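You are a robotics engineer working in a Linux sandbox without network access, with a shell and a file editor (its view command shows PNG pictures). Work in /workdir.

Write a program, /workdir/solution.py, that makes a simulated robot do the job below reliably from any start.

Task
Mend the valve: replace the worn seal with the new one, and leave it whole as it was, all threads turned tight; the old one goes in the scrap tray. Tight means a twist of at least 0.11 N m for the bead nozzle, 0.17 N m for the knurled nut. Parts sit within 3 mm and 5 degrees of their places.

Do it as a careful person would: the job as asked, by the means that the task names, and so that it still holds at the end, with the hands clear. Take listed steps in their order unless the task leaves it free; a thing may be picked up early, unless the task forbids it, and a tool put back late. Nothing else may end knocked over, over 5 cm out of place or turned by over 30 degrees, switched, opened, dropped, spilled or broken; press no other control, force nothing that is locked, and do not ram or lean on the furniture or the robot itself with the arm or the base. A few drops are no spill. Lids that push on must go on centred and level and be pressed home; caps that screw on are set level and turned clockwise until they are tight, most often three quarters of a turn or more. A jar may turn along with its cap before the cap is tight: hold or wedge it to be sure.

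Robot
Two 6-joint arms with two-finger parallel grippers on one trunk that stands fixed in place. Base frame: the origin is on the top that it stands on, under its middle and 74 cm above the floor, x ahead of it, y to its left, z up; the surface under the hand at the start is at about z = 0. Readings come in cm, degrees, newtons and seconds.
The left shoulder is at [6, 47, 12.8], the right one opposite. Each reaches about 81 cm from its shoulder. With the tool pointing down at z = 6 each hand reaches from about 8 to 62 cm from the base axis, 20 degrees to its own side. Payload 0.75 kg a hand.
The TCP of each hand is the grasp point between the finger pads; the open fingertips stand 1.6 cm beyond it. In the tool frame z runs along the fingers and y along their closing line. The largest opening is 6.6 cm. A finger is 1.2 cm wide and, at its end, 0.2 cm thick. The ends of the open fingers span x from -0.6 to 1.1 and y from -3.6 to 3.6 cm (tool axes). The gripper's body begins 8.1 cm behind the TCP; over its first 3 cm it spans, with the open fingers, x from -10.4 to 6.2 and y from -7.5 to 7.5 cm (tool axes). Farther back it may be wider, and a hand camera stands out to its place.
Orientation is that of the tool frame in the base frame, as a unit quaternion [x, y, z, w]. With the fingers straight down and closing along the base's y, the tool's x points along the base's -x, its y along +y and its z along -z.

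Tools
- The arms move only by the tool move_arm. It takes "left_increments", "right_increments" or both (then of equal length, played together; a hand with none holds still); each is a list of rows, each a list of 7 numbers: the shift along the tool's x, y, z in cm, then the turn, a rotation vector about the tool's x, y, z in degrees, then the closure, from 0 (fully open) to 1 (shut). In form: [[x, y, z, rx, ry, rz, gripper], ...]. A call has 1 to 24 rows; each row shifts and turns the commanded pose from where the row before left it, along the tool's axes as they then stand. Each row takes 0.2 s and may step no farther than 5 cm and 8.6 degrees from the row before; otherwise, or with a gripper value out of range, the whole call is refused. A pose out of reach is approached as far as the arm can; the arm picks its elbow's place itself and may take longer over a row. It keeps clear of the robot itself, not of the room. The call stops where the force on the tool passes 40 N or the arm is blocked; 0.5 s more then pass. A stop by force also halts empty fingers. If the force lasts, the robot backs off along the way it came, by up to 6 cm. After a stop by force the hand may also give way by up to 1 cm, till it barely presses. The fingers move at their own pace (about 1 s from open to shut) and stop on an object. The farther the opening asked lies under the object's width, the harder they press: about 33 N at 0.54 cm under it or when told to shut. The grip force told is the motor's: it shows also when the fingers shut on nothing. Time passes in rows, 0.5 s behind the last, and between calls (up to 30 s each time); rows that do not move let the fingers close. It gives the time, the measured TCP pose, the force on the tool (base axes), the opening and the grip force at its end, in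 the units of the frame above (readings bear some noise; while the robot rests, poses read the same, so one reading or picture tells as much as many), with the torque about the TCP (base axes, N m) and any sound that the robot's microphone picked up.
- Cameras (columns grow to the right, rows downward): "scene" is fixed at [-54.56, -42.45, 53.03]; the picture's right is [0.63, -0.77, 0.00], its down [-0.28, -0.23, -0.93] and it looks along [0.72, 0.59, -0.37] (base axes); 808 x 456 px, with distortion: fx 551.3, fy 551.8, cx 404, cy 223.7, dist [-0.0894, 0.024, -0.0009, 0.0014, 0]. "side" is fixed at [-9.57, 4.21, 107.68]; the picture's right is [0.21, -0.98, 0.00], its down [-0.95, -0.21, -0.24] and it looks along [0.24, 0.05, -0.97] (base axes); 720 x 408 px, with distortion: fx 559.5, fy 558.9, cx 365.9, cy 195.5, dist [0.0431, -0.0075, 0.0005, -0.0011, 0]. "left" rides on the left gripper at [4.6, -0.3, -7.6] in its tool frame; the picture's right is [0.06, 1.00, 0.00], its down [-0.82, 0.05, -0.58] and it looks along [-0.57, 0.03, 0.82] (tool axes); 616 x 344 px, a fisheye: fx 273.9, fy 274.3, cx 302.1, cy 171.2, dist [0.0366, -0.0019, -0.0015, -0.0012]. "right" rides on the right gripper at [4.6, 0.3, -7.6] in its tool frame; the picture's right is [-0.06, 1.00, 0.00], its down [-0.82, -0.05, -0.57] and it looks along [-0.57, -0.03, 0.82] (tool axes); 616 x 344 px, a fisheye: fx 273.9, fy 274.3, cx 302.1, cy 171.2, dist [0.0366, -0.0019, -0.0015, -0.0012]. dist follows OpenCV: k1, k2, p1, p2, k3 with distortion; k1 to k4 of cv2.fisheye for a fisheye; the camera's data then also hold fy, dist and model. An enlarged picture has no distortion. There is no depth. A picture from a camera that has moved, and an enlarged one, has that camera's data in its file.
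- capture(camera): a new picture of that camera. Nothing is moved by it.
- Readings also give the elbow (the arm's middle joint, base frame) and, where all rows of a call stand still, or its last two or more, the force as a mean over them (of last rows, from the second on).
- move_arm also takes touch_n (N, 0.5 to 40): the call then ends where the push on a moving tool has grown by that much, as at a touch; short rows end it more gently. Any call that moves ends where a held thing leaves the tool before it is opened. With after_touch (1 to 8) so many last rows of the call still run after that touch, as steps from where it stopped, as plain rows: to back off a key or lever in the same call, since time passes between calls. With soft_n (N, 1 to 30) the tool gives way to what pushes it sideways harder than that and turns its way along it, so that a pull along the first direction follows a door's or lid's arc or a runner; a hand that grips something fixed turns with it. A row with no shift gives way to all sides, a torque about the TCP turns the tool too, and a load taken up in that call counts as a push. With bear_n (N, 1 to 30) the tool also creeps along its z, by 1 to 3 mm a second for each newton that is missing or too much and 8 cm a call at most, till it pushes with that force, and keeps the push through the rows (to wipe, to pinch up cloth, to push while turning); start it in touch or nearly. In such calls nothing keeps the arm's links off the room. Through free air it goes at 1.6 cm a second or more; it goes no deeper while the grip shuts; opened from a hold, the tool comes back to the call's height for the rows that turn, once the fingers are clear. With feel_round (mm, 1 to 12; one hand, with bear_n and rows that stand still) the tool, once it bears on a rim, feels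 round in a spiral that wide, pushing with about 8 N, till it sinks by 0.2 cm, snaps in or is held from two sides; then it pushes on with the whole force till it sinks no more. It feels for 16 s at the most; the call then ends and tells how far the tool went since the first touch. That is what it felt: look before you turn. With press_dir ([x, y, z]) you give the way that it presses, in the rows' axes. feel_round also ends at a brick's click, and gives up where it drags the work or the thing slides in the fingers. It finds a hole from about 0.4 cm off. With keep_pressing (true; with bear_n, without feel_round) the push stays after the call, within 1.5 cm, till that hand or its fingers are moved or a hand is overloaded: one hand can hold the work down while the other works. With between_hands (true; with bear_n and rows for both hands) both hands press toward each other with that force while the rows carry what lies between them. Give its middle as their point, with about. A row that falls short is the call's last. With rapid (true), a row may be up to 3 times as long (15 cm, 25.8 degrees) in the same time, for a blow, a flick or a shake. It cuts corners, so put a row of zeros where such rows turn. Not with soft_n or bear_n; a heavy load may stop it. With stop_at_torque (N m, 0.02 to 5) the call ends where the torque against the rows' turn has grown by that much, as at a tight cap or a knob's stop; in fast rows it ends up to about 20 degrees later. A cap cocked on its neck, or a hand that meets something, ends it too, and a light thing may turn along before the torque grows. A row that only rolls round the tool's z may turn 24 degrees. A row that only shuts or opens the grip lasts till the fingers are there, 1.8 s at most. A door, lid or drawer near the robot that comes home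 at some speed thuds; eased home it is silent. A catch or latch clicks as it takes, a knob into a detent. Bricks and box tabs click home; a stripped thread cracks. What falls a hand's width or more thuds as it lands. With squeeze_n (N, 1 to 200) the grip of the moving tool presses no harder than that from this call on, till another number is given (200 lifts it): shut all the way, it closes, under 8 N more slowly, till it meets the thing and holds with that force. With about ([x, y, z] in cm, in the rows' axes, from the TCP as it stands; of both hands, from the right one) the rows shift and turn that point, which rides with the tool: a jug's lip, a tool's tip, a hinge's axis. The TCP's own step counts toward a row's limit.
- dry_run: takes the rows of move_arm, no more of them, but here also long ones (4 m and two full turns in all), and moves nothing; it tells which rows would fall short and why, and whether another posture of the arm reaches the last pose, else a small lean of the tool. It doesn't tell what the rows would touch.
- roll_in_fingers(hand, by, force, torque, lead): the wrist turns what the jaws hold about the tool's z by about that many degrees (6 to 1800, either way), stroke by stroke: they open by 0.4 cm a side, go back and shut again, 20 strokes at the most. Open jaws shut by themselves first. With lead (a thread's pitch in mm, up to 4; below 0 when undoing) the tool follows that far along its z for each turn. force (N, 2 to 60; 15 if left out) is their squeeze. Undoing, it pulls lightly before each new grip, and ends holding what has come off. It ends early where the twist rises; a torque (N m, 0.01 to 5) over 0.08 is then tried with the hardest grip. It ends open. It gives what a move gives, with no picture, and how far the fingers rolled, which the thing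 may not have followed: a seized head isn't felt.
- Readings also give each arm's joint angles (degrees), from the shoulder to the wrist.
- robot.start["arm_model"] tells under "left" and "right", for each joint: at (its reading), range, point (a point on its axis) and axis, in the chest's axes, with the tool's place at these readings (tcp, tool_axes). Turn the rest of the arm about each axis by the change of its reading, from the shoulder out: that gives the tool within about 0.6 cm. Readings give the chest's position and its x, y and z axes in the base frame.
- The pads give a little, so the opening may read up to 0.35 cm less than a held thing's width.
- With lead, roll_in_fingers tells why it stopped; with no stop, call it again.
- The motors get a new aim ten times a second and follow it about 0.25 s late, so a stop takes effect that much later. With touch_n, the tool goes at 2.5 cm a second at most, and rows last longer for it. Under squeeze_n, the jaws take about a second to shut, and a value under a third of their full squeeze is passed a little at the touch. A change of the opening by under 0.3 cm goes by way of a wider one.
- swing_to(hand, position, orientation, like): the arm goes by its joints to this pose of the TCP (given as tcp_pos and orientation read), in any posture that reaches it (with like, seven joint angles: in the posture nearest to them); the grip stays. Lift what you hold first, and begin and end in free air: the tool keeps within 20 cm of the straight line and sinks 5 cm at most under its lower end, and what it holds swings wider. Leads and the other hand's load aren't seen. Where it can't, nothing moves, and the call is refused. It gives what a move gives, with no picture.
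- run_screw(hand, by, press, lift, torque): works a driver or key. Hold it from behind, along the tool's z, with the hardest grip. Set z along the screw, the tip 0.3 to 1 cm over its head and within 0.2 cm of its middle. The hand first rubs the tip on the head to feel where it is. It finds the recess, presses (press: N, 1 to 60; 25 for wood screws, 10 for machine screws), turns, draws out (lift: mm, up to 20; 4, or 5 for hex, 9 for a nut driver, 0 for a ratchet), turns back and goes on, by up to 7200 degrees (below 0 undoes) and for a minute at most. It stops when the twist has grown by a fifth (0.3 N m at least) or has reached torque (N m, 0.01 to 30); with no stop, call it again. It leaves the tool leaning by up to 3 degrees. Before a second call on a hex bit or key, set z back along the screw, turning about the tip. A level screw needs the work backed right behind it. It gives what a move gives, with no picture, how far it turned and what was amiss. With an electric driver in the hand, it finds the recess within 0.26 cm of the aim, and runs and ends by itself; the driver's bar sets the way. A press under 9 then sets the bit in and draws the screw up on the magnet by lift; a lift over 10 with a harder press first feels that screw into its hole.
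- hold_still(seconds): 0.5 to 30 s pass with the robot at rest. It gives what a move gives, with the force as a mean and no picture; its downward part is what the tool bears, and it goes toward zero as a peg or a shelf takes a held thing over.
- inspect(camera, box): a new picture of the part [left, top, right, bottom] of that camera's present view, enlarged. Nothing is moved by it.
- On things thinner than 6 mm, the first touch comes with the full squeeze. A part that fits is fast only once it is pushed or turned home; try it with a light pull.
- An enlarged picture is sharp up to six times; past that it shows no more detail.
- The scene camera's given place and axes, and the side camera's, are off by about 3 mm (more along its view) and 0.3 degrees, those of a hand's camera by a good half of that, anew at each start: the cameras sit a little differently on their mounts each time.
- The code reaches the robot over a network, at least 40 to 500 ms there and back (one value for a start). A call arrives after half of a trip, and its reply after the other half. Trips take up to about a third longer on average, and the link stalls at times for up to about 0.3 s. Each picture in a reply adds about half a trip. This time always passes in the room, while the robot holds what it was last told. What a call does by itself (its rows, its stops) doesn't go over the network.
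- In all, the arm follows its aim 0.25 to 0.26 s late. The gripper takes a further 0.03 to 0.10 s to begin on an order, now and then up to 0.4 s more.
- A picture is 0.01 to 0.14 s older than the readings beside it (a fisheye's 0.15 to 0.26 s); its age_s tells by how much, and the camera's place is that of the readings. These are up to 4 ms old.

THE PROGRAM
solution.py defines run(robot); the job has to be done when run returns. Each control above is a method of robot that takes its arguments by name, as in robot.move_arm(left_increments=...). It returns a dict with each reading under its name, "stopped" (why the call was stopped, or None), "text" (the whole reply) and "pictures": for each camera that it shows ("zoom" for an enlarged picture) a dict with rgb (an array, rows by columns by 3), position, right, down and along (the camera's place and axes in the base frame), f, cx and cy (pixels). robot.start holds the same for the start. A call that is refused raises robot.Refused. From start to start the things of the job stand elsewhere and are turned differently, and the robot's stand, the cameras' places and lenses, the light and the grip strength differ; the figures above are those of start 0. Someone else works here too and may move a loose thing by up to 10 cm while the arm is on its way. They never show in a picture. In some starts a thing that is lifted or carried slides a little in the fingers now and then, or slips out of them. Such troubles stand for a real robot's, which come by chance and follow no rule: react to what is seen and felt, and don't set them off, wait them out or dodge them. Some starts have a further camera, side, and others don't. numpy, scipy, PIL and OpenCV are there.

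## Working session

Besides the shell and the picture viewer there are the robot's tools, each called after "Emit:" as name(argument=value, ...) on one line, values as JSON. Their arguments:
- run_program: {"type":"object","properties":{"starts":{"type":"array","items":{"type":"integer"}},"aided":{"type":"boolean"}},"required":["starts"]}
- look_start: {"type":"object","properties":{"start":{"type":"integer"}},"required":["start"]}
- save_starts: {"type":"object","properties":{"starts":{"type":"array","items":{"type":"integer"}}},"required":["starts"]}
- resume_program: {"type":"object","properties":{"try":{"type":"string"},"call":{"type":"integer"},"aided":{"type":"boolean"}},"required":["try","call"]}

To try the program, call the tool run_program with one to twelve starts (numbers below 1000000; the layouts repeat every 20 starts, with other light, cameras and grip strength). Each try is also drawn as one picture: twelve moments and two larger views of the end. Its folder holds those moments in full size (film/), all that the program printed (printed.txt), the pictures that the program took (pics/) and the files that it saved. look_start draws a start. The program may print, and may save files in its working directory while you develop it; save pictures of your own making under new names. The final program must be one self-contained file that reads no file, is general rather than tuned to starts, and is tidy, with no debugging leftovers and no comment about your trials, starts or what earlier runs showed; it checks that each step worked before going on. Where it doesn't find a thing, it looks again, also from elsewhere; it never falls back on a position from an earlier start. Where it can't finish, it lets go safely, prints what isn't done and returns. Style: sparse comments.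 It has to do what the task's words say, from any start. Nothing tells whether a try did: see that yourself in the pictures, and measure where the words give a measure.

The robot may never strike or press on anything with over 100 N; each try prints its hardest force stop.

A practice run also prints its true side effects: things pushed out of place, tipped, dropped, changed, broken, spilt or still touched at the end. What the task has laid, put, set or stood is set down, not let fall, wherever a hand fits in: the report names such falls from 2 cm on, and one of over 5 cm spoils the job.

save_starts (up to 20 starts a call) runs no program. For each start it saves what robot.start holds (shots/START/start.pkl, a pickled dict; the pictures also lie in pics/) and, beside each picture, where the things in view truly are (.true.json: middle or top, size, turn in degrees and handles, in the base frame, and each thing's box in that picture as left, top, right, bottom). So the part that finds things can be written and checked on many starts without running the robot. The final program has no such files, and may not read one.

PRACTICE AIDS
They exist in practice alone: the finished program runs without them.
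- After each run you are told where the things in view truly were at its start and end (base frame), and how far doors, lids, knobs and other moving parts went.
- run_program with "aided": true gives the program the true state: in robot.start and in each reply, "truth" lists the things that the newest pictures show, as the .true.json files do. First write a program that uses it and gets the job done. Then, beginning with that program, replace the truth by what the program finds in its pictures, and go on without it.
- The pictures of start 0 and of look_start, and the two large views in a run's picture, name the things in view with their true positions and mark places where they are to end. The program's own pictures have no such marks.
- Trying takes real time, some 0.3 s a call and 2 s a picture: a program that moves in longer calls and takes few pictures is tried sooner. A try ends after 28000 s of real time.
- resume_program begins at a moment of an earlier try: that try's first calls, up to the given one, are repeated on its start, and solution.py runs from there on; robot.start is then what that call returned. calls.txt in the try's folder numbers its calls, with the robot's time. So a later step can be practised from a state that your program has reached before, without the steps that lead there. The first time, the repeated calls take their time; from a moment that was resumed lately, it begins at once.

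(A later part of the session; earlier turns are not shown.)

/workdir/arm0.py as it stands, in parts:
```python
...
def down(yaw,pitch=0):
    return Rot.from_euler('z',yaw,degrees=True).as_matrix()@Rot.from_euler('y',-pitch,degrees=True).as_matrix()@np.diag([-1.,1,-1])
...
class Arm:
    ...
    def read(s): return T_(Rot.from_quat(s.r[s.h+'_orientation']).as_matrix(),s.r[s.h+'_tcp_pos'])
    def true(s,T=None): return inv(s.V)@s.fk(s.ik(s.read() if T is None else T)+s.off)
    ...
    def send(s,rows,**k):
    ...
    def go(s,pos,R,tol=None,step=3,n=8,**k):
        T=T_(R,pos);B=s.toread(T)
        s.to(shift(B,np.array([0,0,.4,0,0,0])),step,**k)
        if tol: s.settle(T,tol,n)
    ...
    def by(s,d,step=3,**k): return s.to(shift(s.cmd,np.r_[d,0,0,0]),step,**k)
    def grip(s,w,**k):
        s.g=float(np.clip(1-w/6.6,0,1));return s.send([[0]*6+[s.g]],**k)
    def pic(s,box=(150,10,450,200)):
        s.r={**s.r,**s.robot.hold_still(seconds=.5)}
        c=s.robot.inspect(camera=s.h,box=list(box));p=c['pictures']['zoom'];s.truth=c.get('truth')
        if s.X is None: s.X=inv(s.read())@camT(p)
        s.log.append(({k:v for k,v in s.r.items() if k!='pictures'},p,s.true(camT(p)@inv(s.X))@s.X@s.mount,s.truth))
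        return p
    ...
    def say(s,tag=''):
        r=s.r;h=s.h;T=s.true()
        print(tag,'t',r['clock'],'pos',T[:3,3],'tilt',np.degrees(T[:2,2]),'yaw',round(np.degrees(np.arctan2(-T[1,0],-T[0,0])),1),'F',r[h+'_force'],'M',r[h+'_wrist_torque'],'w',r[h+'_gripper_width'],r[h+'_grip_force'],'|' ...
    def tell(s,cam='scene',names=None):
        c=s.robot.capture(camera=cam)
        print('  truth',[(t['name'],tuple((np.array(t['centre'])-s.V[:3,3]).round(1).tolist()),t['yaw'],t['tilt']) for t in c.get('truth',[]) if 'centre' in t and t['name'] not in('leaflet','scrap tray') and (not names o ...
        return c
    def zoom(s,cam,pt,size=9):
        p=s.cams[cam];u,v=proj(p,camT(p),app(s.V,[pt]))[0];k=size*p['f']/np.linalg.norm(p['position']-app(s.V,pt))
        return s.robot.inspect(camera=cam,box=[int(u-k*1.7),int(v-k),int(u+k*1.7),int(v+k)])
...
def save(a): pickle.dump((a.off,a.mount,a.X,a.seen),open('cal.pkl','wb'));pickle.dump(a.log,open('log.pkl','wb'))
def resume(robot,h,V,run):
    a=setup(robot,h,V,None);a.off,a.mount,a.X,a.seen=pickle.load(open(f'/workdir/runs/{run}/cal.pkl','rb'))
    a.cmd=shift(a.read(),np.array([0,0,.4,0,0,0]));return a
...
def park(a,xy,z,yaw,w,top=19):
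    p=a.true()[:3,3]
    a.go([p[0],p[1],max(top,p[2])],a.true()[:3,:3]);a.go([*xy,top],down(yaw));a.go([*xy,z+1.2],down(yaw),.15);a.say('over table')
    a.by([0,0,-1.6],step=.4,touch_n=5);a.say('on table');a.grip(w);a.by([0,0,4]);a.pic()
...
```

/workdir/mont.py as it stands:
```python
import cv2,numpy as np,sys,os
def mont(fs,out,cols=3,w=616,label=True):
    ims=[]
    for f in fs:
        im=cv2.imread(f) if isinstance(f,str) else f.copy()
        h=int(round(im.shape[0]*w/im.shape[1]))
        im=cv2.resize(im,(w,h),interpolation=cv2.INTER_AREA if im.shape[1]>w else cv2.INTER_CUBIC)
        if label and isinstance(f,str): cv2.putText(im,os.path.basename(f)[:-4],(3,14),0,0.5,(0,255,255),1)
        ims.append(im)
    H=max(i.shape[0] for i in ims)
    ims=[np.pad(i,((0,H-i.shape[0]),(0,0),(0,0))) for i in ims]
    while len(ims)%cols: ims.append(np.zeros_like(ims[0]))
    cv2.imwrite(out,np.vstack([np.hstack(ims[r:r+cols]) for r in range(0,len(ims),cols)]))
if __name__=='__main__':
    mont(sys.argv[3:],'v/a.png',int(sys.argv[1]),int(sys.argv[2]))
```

View /workdir/v/a.png

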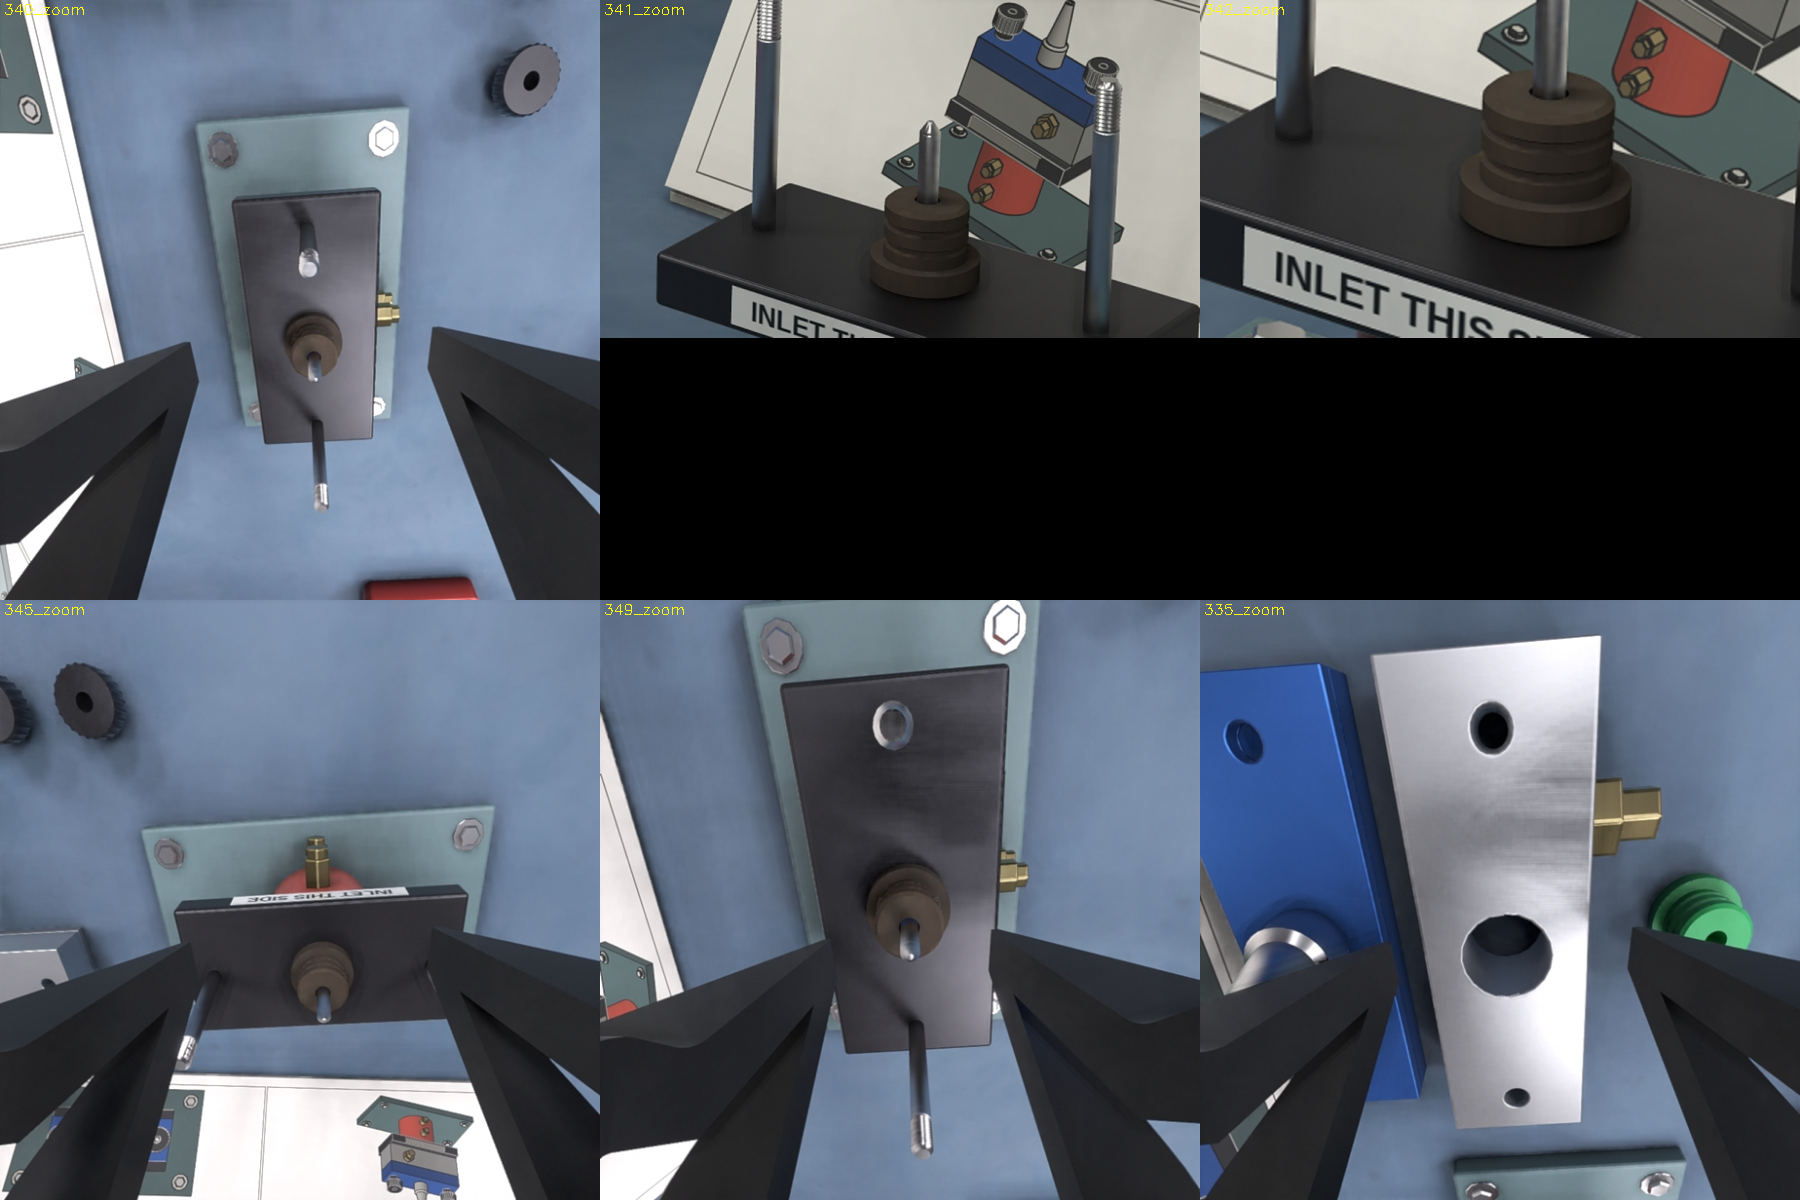

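```bash
cd /workdir; cat > exp.py <<'EOF'
def where(a,name):
    c=a.robot.capture(camera='side');L=[t for t in c['truth'] if t['name']==name and 'centre' in t]
    if not L: c=a.robot.capture(camera='scene');L=[t for t in c['truth'] if t['name']==name and 'centre' in t]
    return [(np.array(t['centre'])-a.V[:3,3],t['yaw']) for t in L]
def run(robot):
    a=resume(robot,'right',[26,-5,0],'012_start9')
    a.g=1-3.6/6.6
    a.go([0,.25,9.35],down(90),.1,step=1.5);a.pic();a.grip(0,squeeze_n=15);a.say('worn');a.pic()
    for i in range(5): a.by([0,0,1],step=.5);a.say('lift')
    a.tell(names=['seal']);a.zoom('scene',[0,0,11],4);a.pic()
    park(a,[-10,-1],2.35,90,3.6,top=18);a.tell(names=['seal'])
    a.go([-10,-1,16],down(90));a.go([-3.7,-18.8,16],down(90));a.pic()
    a.go([-3.7,-18.55,7],down(90));a.pic()
    a.go([-3.7,-18.55,2.35],down(90),.1,step=1.5);a.pic();a.grip(0,squeeze_n=15);a.say('new');a.pic()
    a.go([-3.7,-18.55,17],down(90));a.pic()
    a.go([0,.25,17],down(90));a.pic()
    a.go([0,.25,14],down(90),.07);a.say('over');a.pic();a.tell(names=['seal']);a.zoom('scene',[0,0,11],4)
    for i in range(6): a.by([0,0,-.9],step=.3,touch_n=8);a.say('down')
    a.tell(names=['seal']);a.zoom('scene',[0,0,9],4);a.pic()
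    a.grip(3.6);a.go([0,.25,17],down(90));a.tell(names=['seal']);a.pic()
    a.go([1.9,-19.3,17],down(90));a.grip(5.4);a.pic()
    print(where(a,'valve housing'))
    save(a)
EOF
cat vis0.py arm0.py exp.py > solution.py
```

```text
(no output)
```

Emit:
resume_program(try="runs/012_start9", call=301, aided=true)

```text
start 9: the program ran to its end; ended at 556 s after 83 calls; force stops 0; side effects: none; picture: runs/013_start9/film.png
truly, at the start (base frame, cm): seal middle [22.3, -23.8, 1.0], turned 19.0 degrees; valve housing middle [25.2, -5.0, 8.6], turned -90.0 degrees; nozzle plate middle [26.0, -5.0, 11.6], turned -90.0 degrees; bead nozzle middle [26.0, -5.0, 14.5], turned -90.0 degrees; knurled nut middle [26.0, -0.4, 13.0], turned -90.0 degrees; knurled nut middle [26.0, -9.6, 13.0], turned -90.0 degrees; scrap tray top [17.5, 28.0, 0.4], turned -90.0 degrees; leaflet middle [46.2, -10.1, 13.3], turned -97.0 degrees; scrap tray middle [17.5, 28.0, 1.3], turned -90.0 degrees
truly, at the end (base frame, cm): seal middle [26.0, -5.0, 8.0], turned 19.0 degrees; valve housing middle [27.2, -24.3, 1.6], turned -90.0 degrees; needle seat middle [16.1, -22.3, 1.2], turned -91.0 degrees; nozzle plate middle [33.3, -24.4, 1.4], turned -91.0 degrees; bead nozzle middle [33.3, -24.4, 4.3], turned -91.0 degrees; knurled nut middle [16.1, -18.1, 1.0], turned 108.0 degrees; knurled nut middle [16.1, -14.0, 1.0], turned -98.0 degrees; worn seal middle [15.8, -6.2, 1.0], turned -91.0 degrees; scrap tray top [17.5, 28.0, 0.4], turned -90.0 degrees; leaflet middle [46.8, -10.0, 13.3], turned -95.0 degrees; scrap tray middle [17.5, 28.0, 1.3], turned -90.0 degrees
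73] yaw 90.1 F [-0.2, -0.5, -1.8] M [0.13, -0.06, -0.01] w 1.95 12.3 | 
lift t 476.4 pos [-0.12  0.18 10.18] tilt [-0.63 -1.13] yaw 89.6 F [0.3, 1.0, -3.6] M [0.14, -0.01, -0.03] w 1.95 12.5 | 
lift t 477.6 pos [-0.11  0.17 10.79] tilt [-0.79 -1.45] yaw 89.4 F [1.2, 3.0, -3.3] M [0.18, -0.01, -0.03] w 1.95 12.4 | 
lift t 478.8 pos [-0.09  0.17 11.64] tilt [-0.86 -1.7 ] yaw 89.3 F [1.9, 3.2, -2.9] M [0.19, -0.06, 0.01] w 1.95 12.6 | 
lift t 480.0 pos [-0.06  0.17 12.64] tilt [-0.84 -1.71] yaw 89.4 F [0.7, 4.2, -3.2] M [0.11, -0.08, -0.03] w 1.95 12.3 | 
  truth [('seal', (-3.7, -18.8, 1.0), 19.0, 0), ('worn seal', (0.0, 0.0, 11.5), -91.0, 1)]
  settle 1 [ 0.05  0.07 -0.15  0.15 -0.32  0.12]
over table t 488.4 pos [-9.95 -0.93  3.4 ] tilt [0.32 0.15] yaw 90.1 F [-0.1, 1.5, 1.2] M [-0.1, 0.04, 0.0] w 1.95 12.9 | 
  stopped: stopped in row 4 (right hand): the force on the tool changed by as much as was asked; the 
on table t 490.4 pos [-9.99 -0.98  2.24] tilt [0.26 0.32] yaw 90.2 F [0.7, -0.3, -0.1] M [0.1, -0.06, -0.01] w 1.95 12.7 | 
  truth [('seal', (-3.7, -18.8, 1.0), 19.0, 0), ('worn seal', (-10.2, -1.2, 1.0), -91.0, 0)]
  settle 2 [ 0.05  0.06  0.07 -0.07 -0.17 -0.42]
new t 511.3 pos [ -3.78 -18.54   2.32] tilt [ 0.16 -0.06] yaw 89.7 F [-1.0, -0.1, 5.7] M [-0.05, 0.13, -0.04] w 1.9 13.0 | 
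  settle 7 [-0.   -0.04 -0.11 -0.2   0.08 -0.13]
over t 530.1 pos [-0.    0.21 13.89] tilt [-0.08 -0.2 ] yaw 89.9 F [1.9, 1.9, -0.3] M [-0.13, 0.01, -0.01] w 1.9 12.3 | 
  truth [('seal', (0.1, 0.0, 12.6), 19.0, 0), ('worn seal', (-10.2, -1.2, 1.0), -91.0, 0)]
down t 534.5 pos [ 0.03  0.34 13.42] tilt [0.08 0.28] yaw 89.9 F [2.0, 3.1, 0.7] M [-0.1, 0.02, 0.0] w 1.9 13.4 | 
down t 536.1 pos [-0.05  0.27 12.74] tilt [-0.01  0.53] yaw 90.1 F [0.7, 2.8, 1.9] M [-0.13, 0.04, -0.01] w 1.9 12.9 | 
down t 537.8 pos [-0.09  0.28 12.1 ] tilt [0.22 0.77] yaw 90.3 F [1.1, 1.4, 1.6] M [-0.13, 0.06, 0.01] w 1.9 12.3 | 
down t 539.5 pos [-0.11  0.21 11.34] tilt [0.21 1.1 ] yaw 90.4 F [-0.3, 0.9, 2.4] M [-0.08, 0.07, 0.01] w 1.9 12.3 | 
down t 541.1 pos [-0.08  0.25 10.67] tilt [0.27 1.34] yaw 90.4 F [-0.1, 0.8, 1.6] M [-0.12, 0.06, 0.01] w 1.9 13.2 | 
down t 542.7 pos [-0.15  0.23  9.87] tilt [0.42 1.52] yaw 90.5 F [0.4, 2.0, 2.9] M [-0.08, 0.04, 0.02] w 1.9 12.3 | 
  truth [('seal', (0.0, 0.0, 8.5), 20.0, 2), ('worn seal', (-10.2, -1.2, 1.0), -91.0, 0)]
  truth [('seal', (0.0, 0.0, 8.0), 19.0, 0), ('worn seal', (-10.2, -1.2, 1.0), -91.0, 0)]
[(array([  1.2, -19.3,   1.6]), -90.0)]
```

```bash
cd /workdir; tail -2 runs/013_start9/calls.txt; ls runs/013_start9/pics; python3 - <<'EOF'
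import re
s=open('exp.py').read()
s=s[:s.index('def run(')]+'''def run(robot):
    a=resume(robot,'right',[26,-5,0],'013_start9')
    a.g=1-5.4/6.6
    a.go([1.95,-19.0,8],down(90));a.pic()
    a.go([1.95,-19.0,2.4],down(90),.1,step=1.5);a.pic();a.grip(0,squeeze_n=30);a.say('housing');a.pic();a.tell(names=['hous'])
    a.go([1.95,-19,19],down(90));a.pic()
    a.go([0,.3,19],down(90));a.pic()
    a.go([0,.3,16.3],down(90),.07);a.say('over');a.pic();a.tell(names=['hous']);a.zoom('scene',[0,0,13],5)
    for i in range(10):
        a.by([0,0,-.9],step=.3,touch_n=8);a.say('down')
        if a.r['stopped']: break
    a.tell(names=['hous']);a.zoom('scene',[0,0,10],5);a.pic()
    if a.true()[2,3]>10: save(a);return
    a.grip(5.4);a.go([0,.25,17],down(90));a.tell(names=['hous']);a.pic()
    a.go([-9.9,-17.05,17],down(90));a.grip(3.4);a.go([-9.9,-17.05,8],down(90));a.pic()
    a.go([-9.9,-17.05,2.9],down(90),.1,step=1.5);a.pic();a.grip(0,squeeze_n=15);a.say('seat');a.pic()
    a.go([-9.9,-17.05,18],down(90));a.pic();a.go([0,.25,18],down(90));a.pic()
    a.go([0,.25,14.5],down(90),.07);a.say('over');a.pic();a.tell(names=['seat']);a.zoom('scene',[0,0,11],4)
    for i in range(6):
        a.by([0,0,-.9],step=.3,touch_n=8);a.say('down')
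        if a.r['stopped']: break
    a.tell(names=['seat']);a.zoom('scene',[0,0,10],4);a.pic()
    if a.true()[2,3]>12.3: save(a);return
    a.grip(3.4);a.go([0,.25,19],down(90));a.tell(names=['seat']);a.pic()
    a.go([7.3,-19.1,19],down(90));a.grip(5.4);a.go([7.3,-19.1,9],down(90));a.pic()
    save(a)
'''
open('exp.py','w').write(s)
EOF
cat vis0.py arm0.py exp.py > solution.py; python3 mont.py 4 450 runs/013_start9/pics/*zoom.png
```

```text
383 555.4 s inspect
384 555.8 s capture
353_zoom.json
353_zoom.png
354_scene.json
354_scene.png
355_side.json
355_side.png
360_zoom.json
360_zoom.png
363_zoom.json
363_zoom.png
369_scene.json
369_scene.png
370_zoom.json
370_zoom.png
372_zoom.json
372_zoom.png
381_zoom.json
381_zoom.png
382_scene.json
382_scene.png
386_zoom.json
386_zoom.png
389_zoom.json
389_zoom.png
394_zoom.json
394_zoom.png
397_zoom.json
397_zoom.png
400_zoom.json
400_zoom.png
403_zoom.json
403_zoom.png
415_zoom.json
415_zoom.png
416_scene.json
416_scene.png
417_zoom.json
417_zoom.png
424_scene.json
424_scene.png
425_zoom.json
425_zoom.png
427_zoom.json
427_zoom.png
430_scene.json
430_scene.png
432_zoom.json
432_zoom.png
436_zoom.json
436_zoom.png
437_side.json
437_side.png
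```

View /workdir/v/a.png

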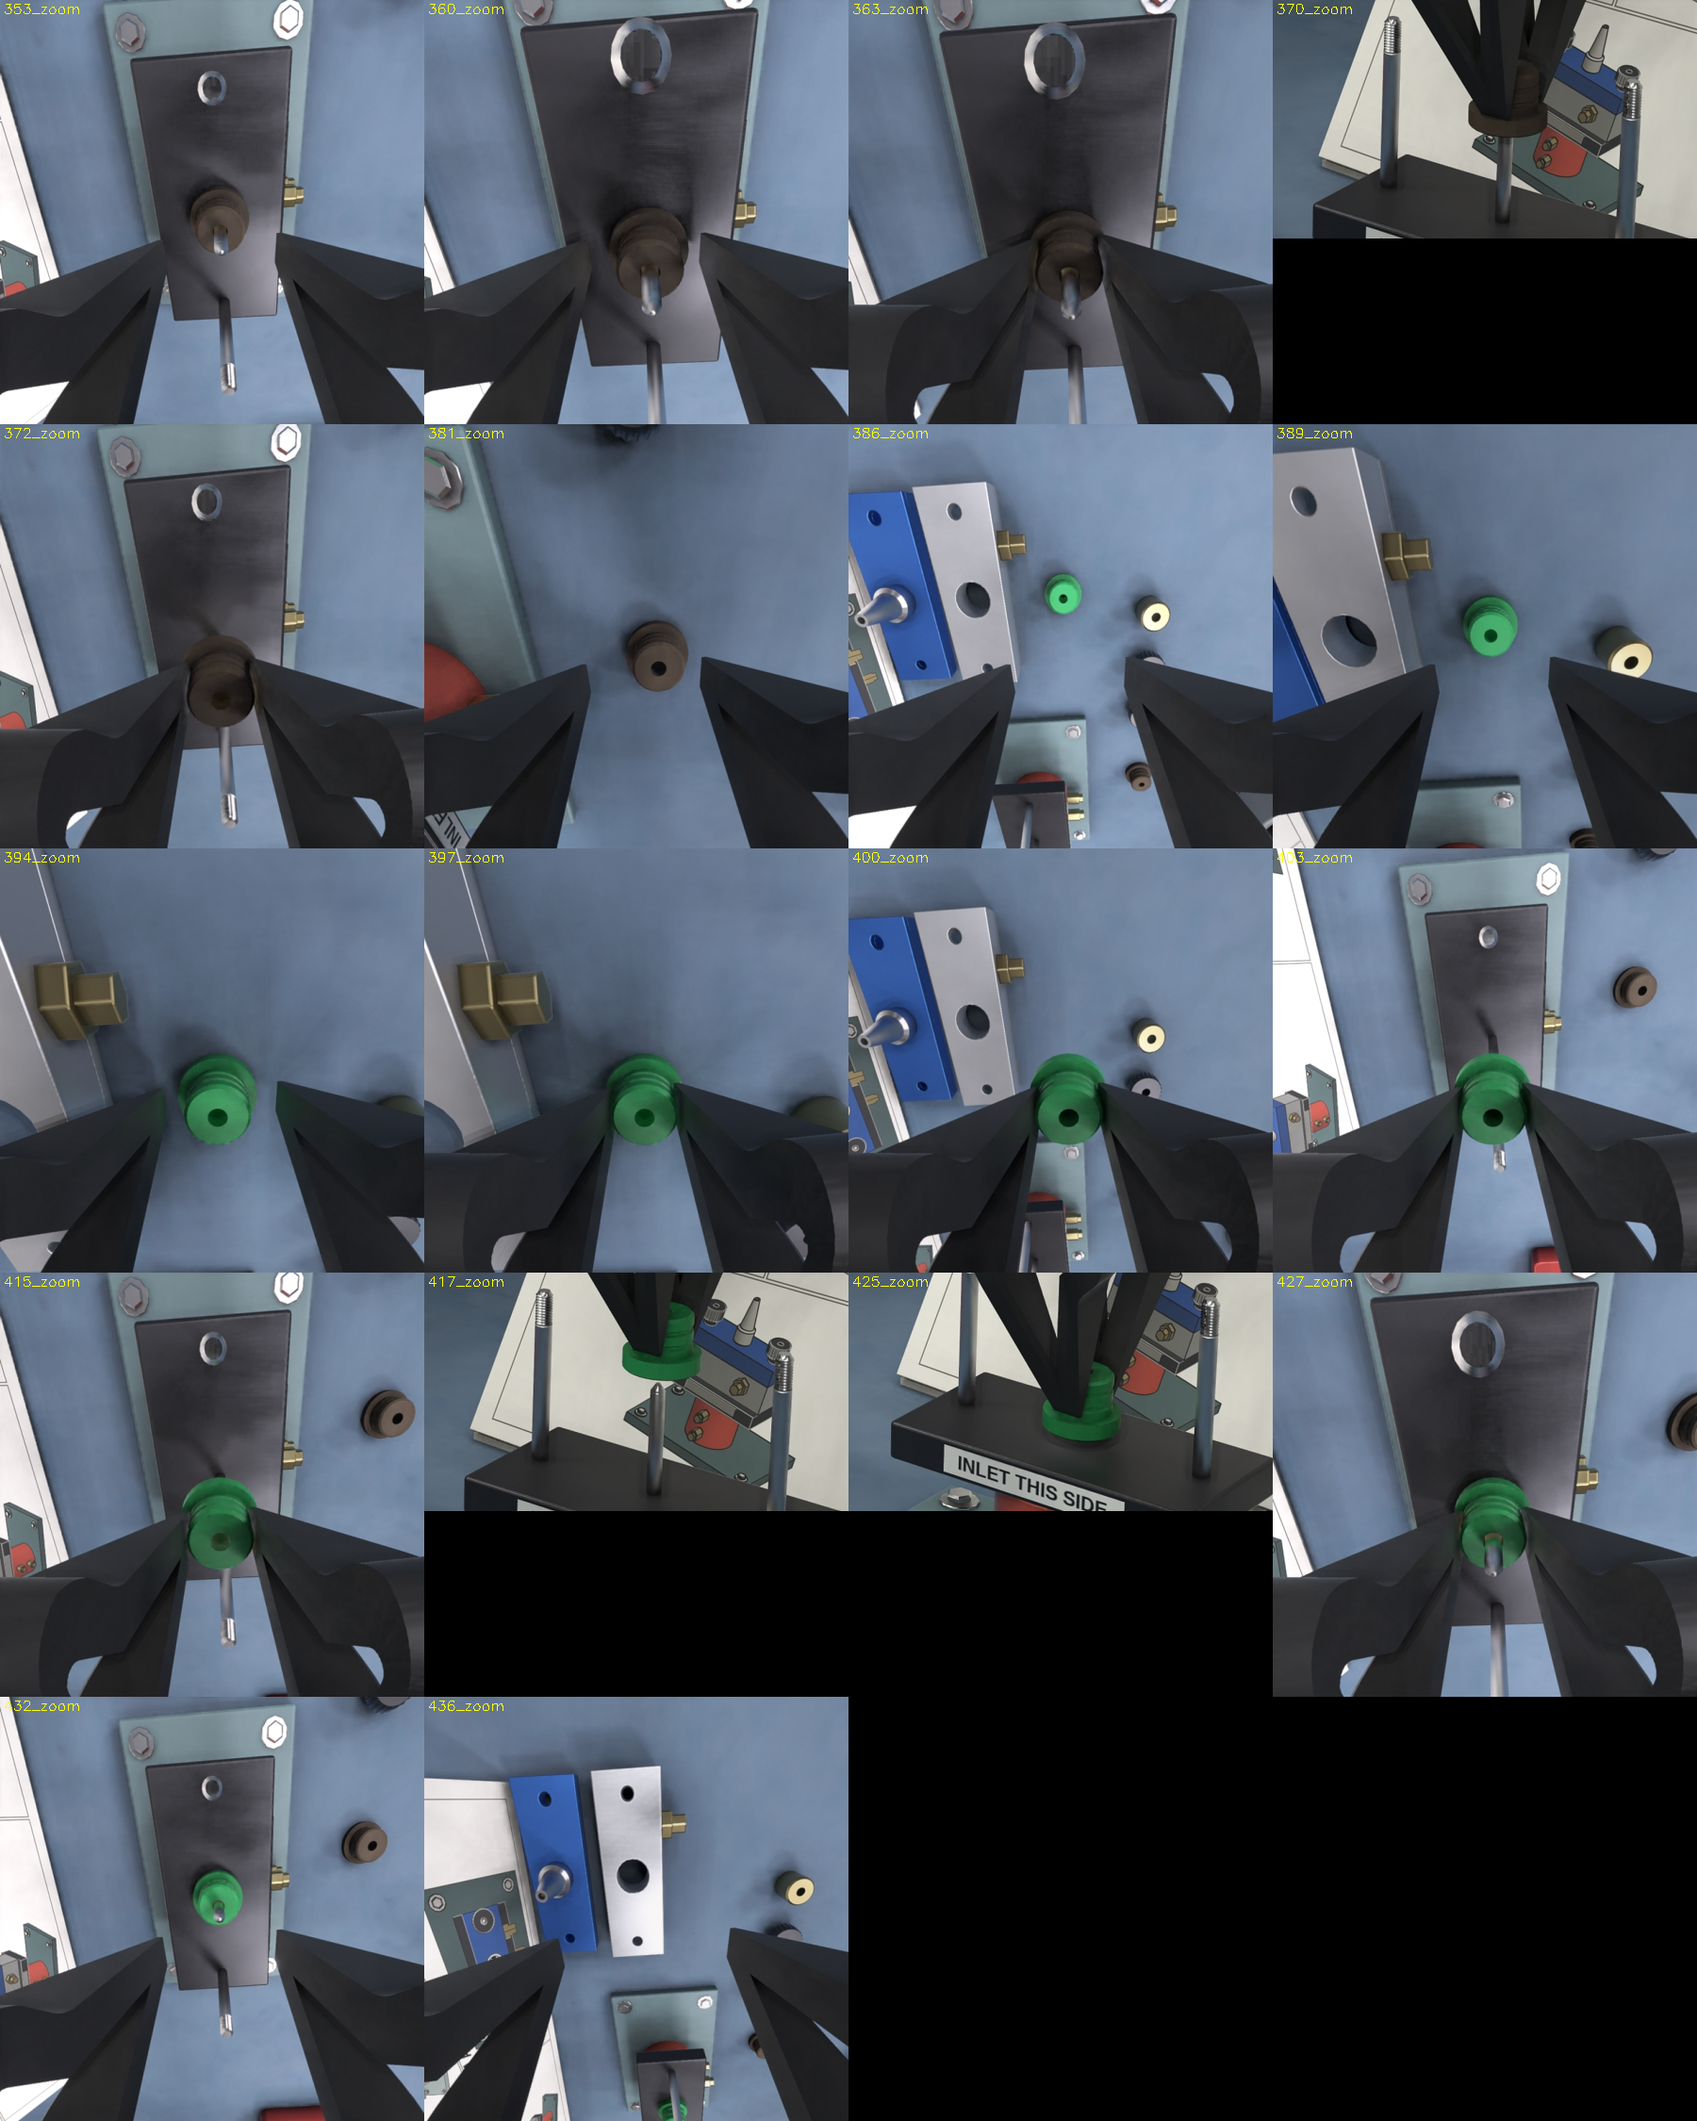

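```bash
cd /workdir; sed -i 's/a.g=1-5.4\/6.6/a.grip(4.7)/' exp.py; cat vis0.py arm0.py exp.py > solution.py
```

```text
(no output)
```

Emit:
resume_program(try="runs/013_start9", call=384, aided=true)

```text
start 9: the program ran to its end; ended at 591 s after 34 calls; force stops 0; side effects: av housing is still touched; picture: runs/014_start9/film.png
truly, at the start (base frame, cm): seal middle [22.3, -23.8, 1.0], turned 19.0 degrees; valve housing middle [25.2, -5.0, 8.6], turned -90.0 degrees; nozzle plate middle [26.0, -5.0, 11.6], turned -90.0 degrees; bead nozzle middle [26.0, -5.0, 14.5], turned -90.0 degrees; knurled nut middle [26.0, -0.4, 13.0], turned -90.0 degrees; knurled nut middle [26.0, -9.6, 13.0], turned -90.0 degrees; scrap tray top [17.5, 28.0, 0.4], turned -90.0 degrees; leaflet middle [46.2, -10.1, 13.3], turned -97.0 degrees; scrap tray middle [17.5, 28.0, 1.3], turned -90.0 degrees
truly, at the end (base frame, cm): seal middle [26.0, -5.0, 8.0], turned 19.0 degrees; valve housing middle [25.3, -5.0, 13.6], turned -90.0 degrees; needle seat middle [16.1, -22.3, 1.2], turned -91.0 degrees; nozzle plate middle [33.3, -24.4, 1.4], turned -91.0 degrees; bead nozzle middle [33.3, -24.4, 4.3], turned -91.0 degrees; knurled nut middle [16.1, -18.1, 1.0], turned 108.0 degrees; knurled nut middle [16.1, -14.0, 1.0], turned -98.0 degrees; worn seal middle [15.8, -6.2, 1.0], turned -91.0 degrees; scrap tray top [17.5, 28.0, 0.4], turned -90.0 degrees; leaflet middle [46.8, -10.0, 13.3], turned -95.0 degrees; scrap tray middle [17.5, 28.0, 1.3], turned -90.0 degrees
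  settle 2 [ 0.08  0.03 -0.04  0.09 -0.1  -0.26]
housing t 568.7 pos [  1.99 -19.01   2.29] tilt [ 0.1  -0.07] yaw 89.7 F [1.6, 2.1, 3.1] M [-0.17, -0.01, -0.01] w 3.95 33.0 | 
  truth [('valve housing', (1.2, -19.3, 1.6), -90.0, 0)]
  settle 1 [ 0.    0.04 -0.09 -0.21 -0.42  0.11]
over t 580.9 pos [ 0.    0.34 16.21] tilt [ 0.42 -0.21] yaw 90.1 F [-1.5, -2.3, -3.0] M [0.05, -0.04, -0.01] w 3.95 32.8 | 
  truth [('valve housing', (-0.7, 0.1, 15.4), -90.0, 0)]
down t 585.2 pos [ 0.02  0.35 15.57] tilt [ 0.34 -0.13] yaw 90.2 F [0.9, 0.1, -1.4] M [-0.1, 0.07, -0.01] w 3.95 32.4 | 
down t 586.8 pos [-0.02  0.36 14.69] tilt [ 0.17 -0.13] yaw 90.3 F [-1.4, 0.6, -0.6] M [-0.16, 0.08, -0.1] w 3.95 33.5 | 
  stopped: stopped in row 4 (right hand): the force on the tool changed by as much as was asked; the 
down t 588.4 pos [-0.07  0.28 14.4 ] tilt [ 0.17 -0.13] yaw 90.3 F [-1.6, -4.0, -4.2] M [0.13, -0.01, 0.0] w 3.95 32.6 | 
  truth [('valve housing', (-0.8, 0.0, 13.6), -90.0, 0)]
```

```bash
cd /workdir; head -c -1900 runs/014_start9/printed.txt; tail -1 runs/014_start9/calls.txt
```

```text
418 591.0 s inspect
```

```bash
cd /workdir; python3 - <<'EOF'
s=open('exp.py').read()
s=s[:s.index('def run(')]+'''def bear(a,f,n=10,**k):
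    a.send([[0]*6+[a.g]]*n,bear_n=f,**k);a.say('bear');a.cmd=a.read()
def run(robot):
    a=resume(robot,'right',[26,-5,0],'014_start9')
    a.g=1;a.cmd=a.read()
    for i in range(4):
        bear(a,6)
        if a.true()[2,3]<9.6: break
    a.tell(names=['hous']);a.zoom('scene',[0,0,10],5);a.pic()
    if a.true()[2,3]>10: save(a);return
    a.grip(5.4);a.say('open');a.go([0,.25,17],down(90));a.tell(names=['hous']);a.pic()
    a.go([-9.9,-17.05,17],down(90));a.grip(3.4);a.go([-9.9,-17.05,8],down(90));a.pic()
    a.go([-9.9,-17.05,2.9],down(90),.1,step=1.5);a.pic();a.grip(0,squeeze_n=15);a.say('seat');a.pic()
    a.go([-9.9,-17.05,18],down(90));a.pic();a.go([0,.25,18],down(90));a.pic()
    a.go([0,.25,14.5],down(90),.07);a.say('over');a.pic();a.tell(names=['seat']);a.zoom('scene',[0,0,11],4)
    for i in range(3):
        bear(a,4)
        if a.true()[2,3]<12.1: break
    a.tell(names=['seat']);a.zoom('scene',[0,0,10],4);a.pic()
    if a.true()[2,3]>12.3: save(a);return
    a.grip(3.4);a.go([0,.25,19],down(90));a.tell(names=['seat']);a.pic()
    a.go([7.3,-19.1,19],down(90));a.grip(5.);a.go([7.3,-19.1,9],down(90));a.pic()
    a.go([7.3,-19.1,1.9],down(90),.1,step=1.5);a.pic();a.grip(0,squeeze_n=30);a.say('plate');a.pic();a.tell(names=['plate'])
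    a.go([7.3,-19.1,19],down(90));a.pic()
    a.go([0,.3,19],down(90));a.pic()
    a.go([0,.3,15.8],down(90),.07);a.say('over');a.pic();a.tell(names=['plate']);a.zoom('scene',[0,0,13],5)
    for i in range(3):
        bear(a,6)
        if a.true()[2,3]<12.25: break
    a.tell(names=['plate']);a.zoom('scene',[0,0,11],5);a.pic()
    save(a)
'''
open('exp.py','w').write(s)
EOF
cat vis0.py arm0.py exp.py > solution.py
```

```text
(no output)
```

Emit:
resume_program(try="runs/014_start9", call=418, aided=true)

```text
start 9: the program ran to its end; ended at 606 s after 10 calls; force stops 0; side effects: av housing is still touched; picture: runs/015_start9/film.png
truly, at the start (base frame, cm): seal middle [22.3, -23.8, 1.0], turned 19.0 degrees; valve housing middle [25.2, -5.0, 8.6], turned -90.0 degrees; nozzle plate middle [26.0, -5.0, 11.6], turned -90.0 degrees; bead nozzle middle [26.0, -5.0, 14.5], turned -90.0 degrees; knurled nut middle [26.0, -0.4, 13.0], turned -90.0 degrees; knurled nut middle [26.0, -9.6, 13.0], turned -90.0 degrees; scrap tray top [17.5, 28.0, 0.4], turned -90.0 degrees; leaflet middle [46.2, -10.1, 13.3], turned -97.0 degrees; scrap tray middle [17.5, 28.0, 1.3], turned -90.0 degrees
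truly, at the end (base frame, cm): seal middle [26.0, -5.0, 8.0], turned 19.0 degrees; valve housing middle [25.3, -4.9, 13.2], turned -90.0 degrees; needle seat middle [16.1, -22.3, 1.2], turned -91.0 degrees; nozzle plate middle [33.3, -24.4, 1.4], turned -91.0 degrees; bead nozzle middle [33.3, -24.4, 4.3], turned -91.0 degrees; knurled nut middle [16.1, -18.1, 1.0], turned 108.0 degrees; knurled nut middle [16.1, -14.0, 1.0], turned -98.0 degrees; worn seal middle [15.8, -6.2, 1.0], turned -91.0 degrees; scrap tray top [17.5, 28.0, 0.4], turned -90.0 degrees; leaflet middle [46.8, -10.0, 13.3], turned -95.0 degrees; scrap tray middle [17.5, 28.0, 1.3], turned -90.0 degrees
bear t 594.8 pos [-0.03  0.35 14.04] tilt [ 0.17 -0.13] yaw 90.3 F [-0.7, 0.9, 4.0] M [-0.44, 0.11, -0.01] w 3.95 32.8 | 
bear t 597.6 pos [-0.04  0.35 14.02] tilt [ 0.16 -0.13] yaw 90.3 F [-1.3, -1.2, 4.1] M [-0.29, 0.11, -0.03] w 3.95 32.9 | 
bear t 600.4 pos [-0.04  0.35 14.02] tilt [ 0.16 -0.13] yaw 90.3 F [-1.4, -1.1, 4.4] M [-0.34, 0.04, -0.05] w 3.95 33.0 | 
bear t 603.2 pos [-0.04  0.35 14.02] tilt [ 0.25 -0.04] yaw 90.4 F [-0.8, -1.8, 4.1] M [-0.33, 0.08, -0.06] w 3.95 32.7 | 
  truth [('valve housing', (-0.7, 0.1, 13.2), -90.0, 5)]
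```

```bash
cd /workdir; head -c -1900 runs/015_start9/printed.txt; tail -1 runs/015_start9/calls.txt
```

```text
428 605.9 s inspect
```

```bash
cd /workdir; python3 mont.py 3 600 $(ls runs/014_start9/pics/*zoom.png | tail -7) $(ls runs/015_start9/pics/*zoom.png | tail -2)
```

```text
(no output)
```

View /workdir/v/a.png

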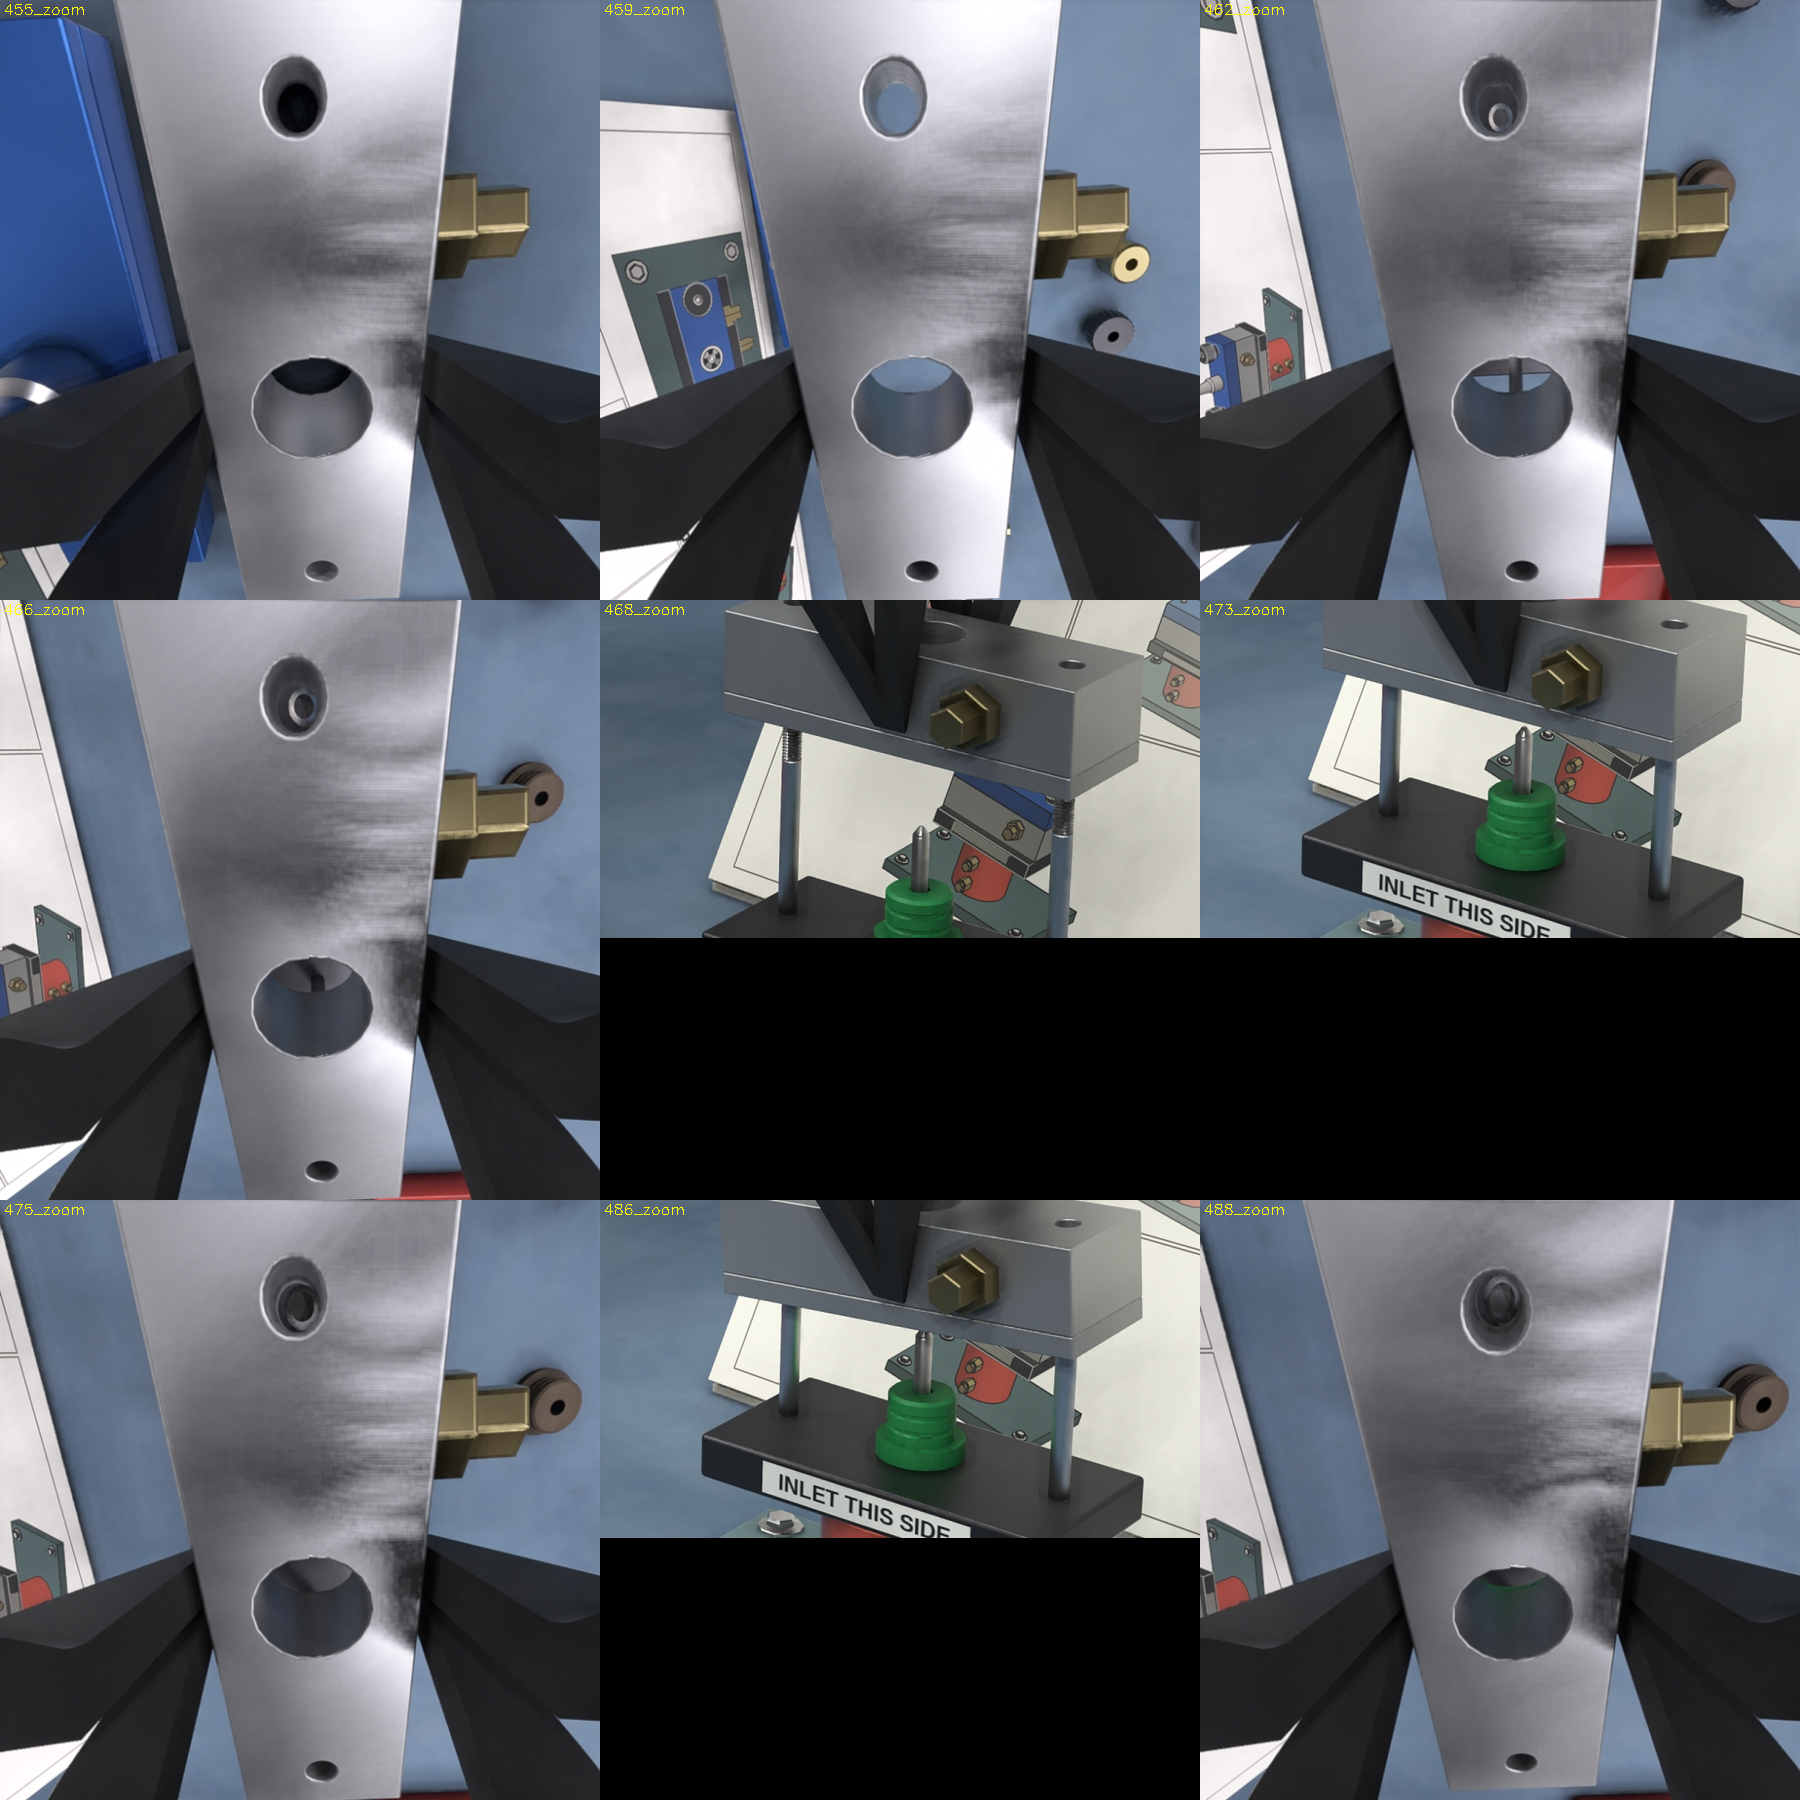

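```bash
cd /workdir; sed -n '400,420p' runs/014_start9/calls.txt; python3 - <<'EOF'
import cv2,numpy as np
ims=[cv2.resize(cv2.imread(f)[30:170,230:380],None,fx=4,fy=4,interpolation=cv2.INTER_CUBIC) for f in ['runs/014_start9/pics/466_zoom.png','runs/014_start9/pics/475_zoom.png','runs/015_start9/pics/488_zoom.png']]
cv2.imwrite('v/a.png',np.hstack(ims))
EOF
```

```text
400 573.0 s move_arm
401 574.3 s hold_still
402 574.6 s inspect
403 577.0 s move_arm
404 578.3 s hold_still
405 578.5 s inspect
406 579.7 s move_arm
407 580.9 s move_arm
408 582.2 s hold_still
409 582.5 s inspect
410 583.0 s capture
411 583.4 s inspect
412 585.2 s move_arm
413 586.8 s move_arm
414 588.4 s move_arm
415 588.8 s capture
416 589.2 s inspect
417 590.6 s hold_still
418 591.0 s inspect
```

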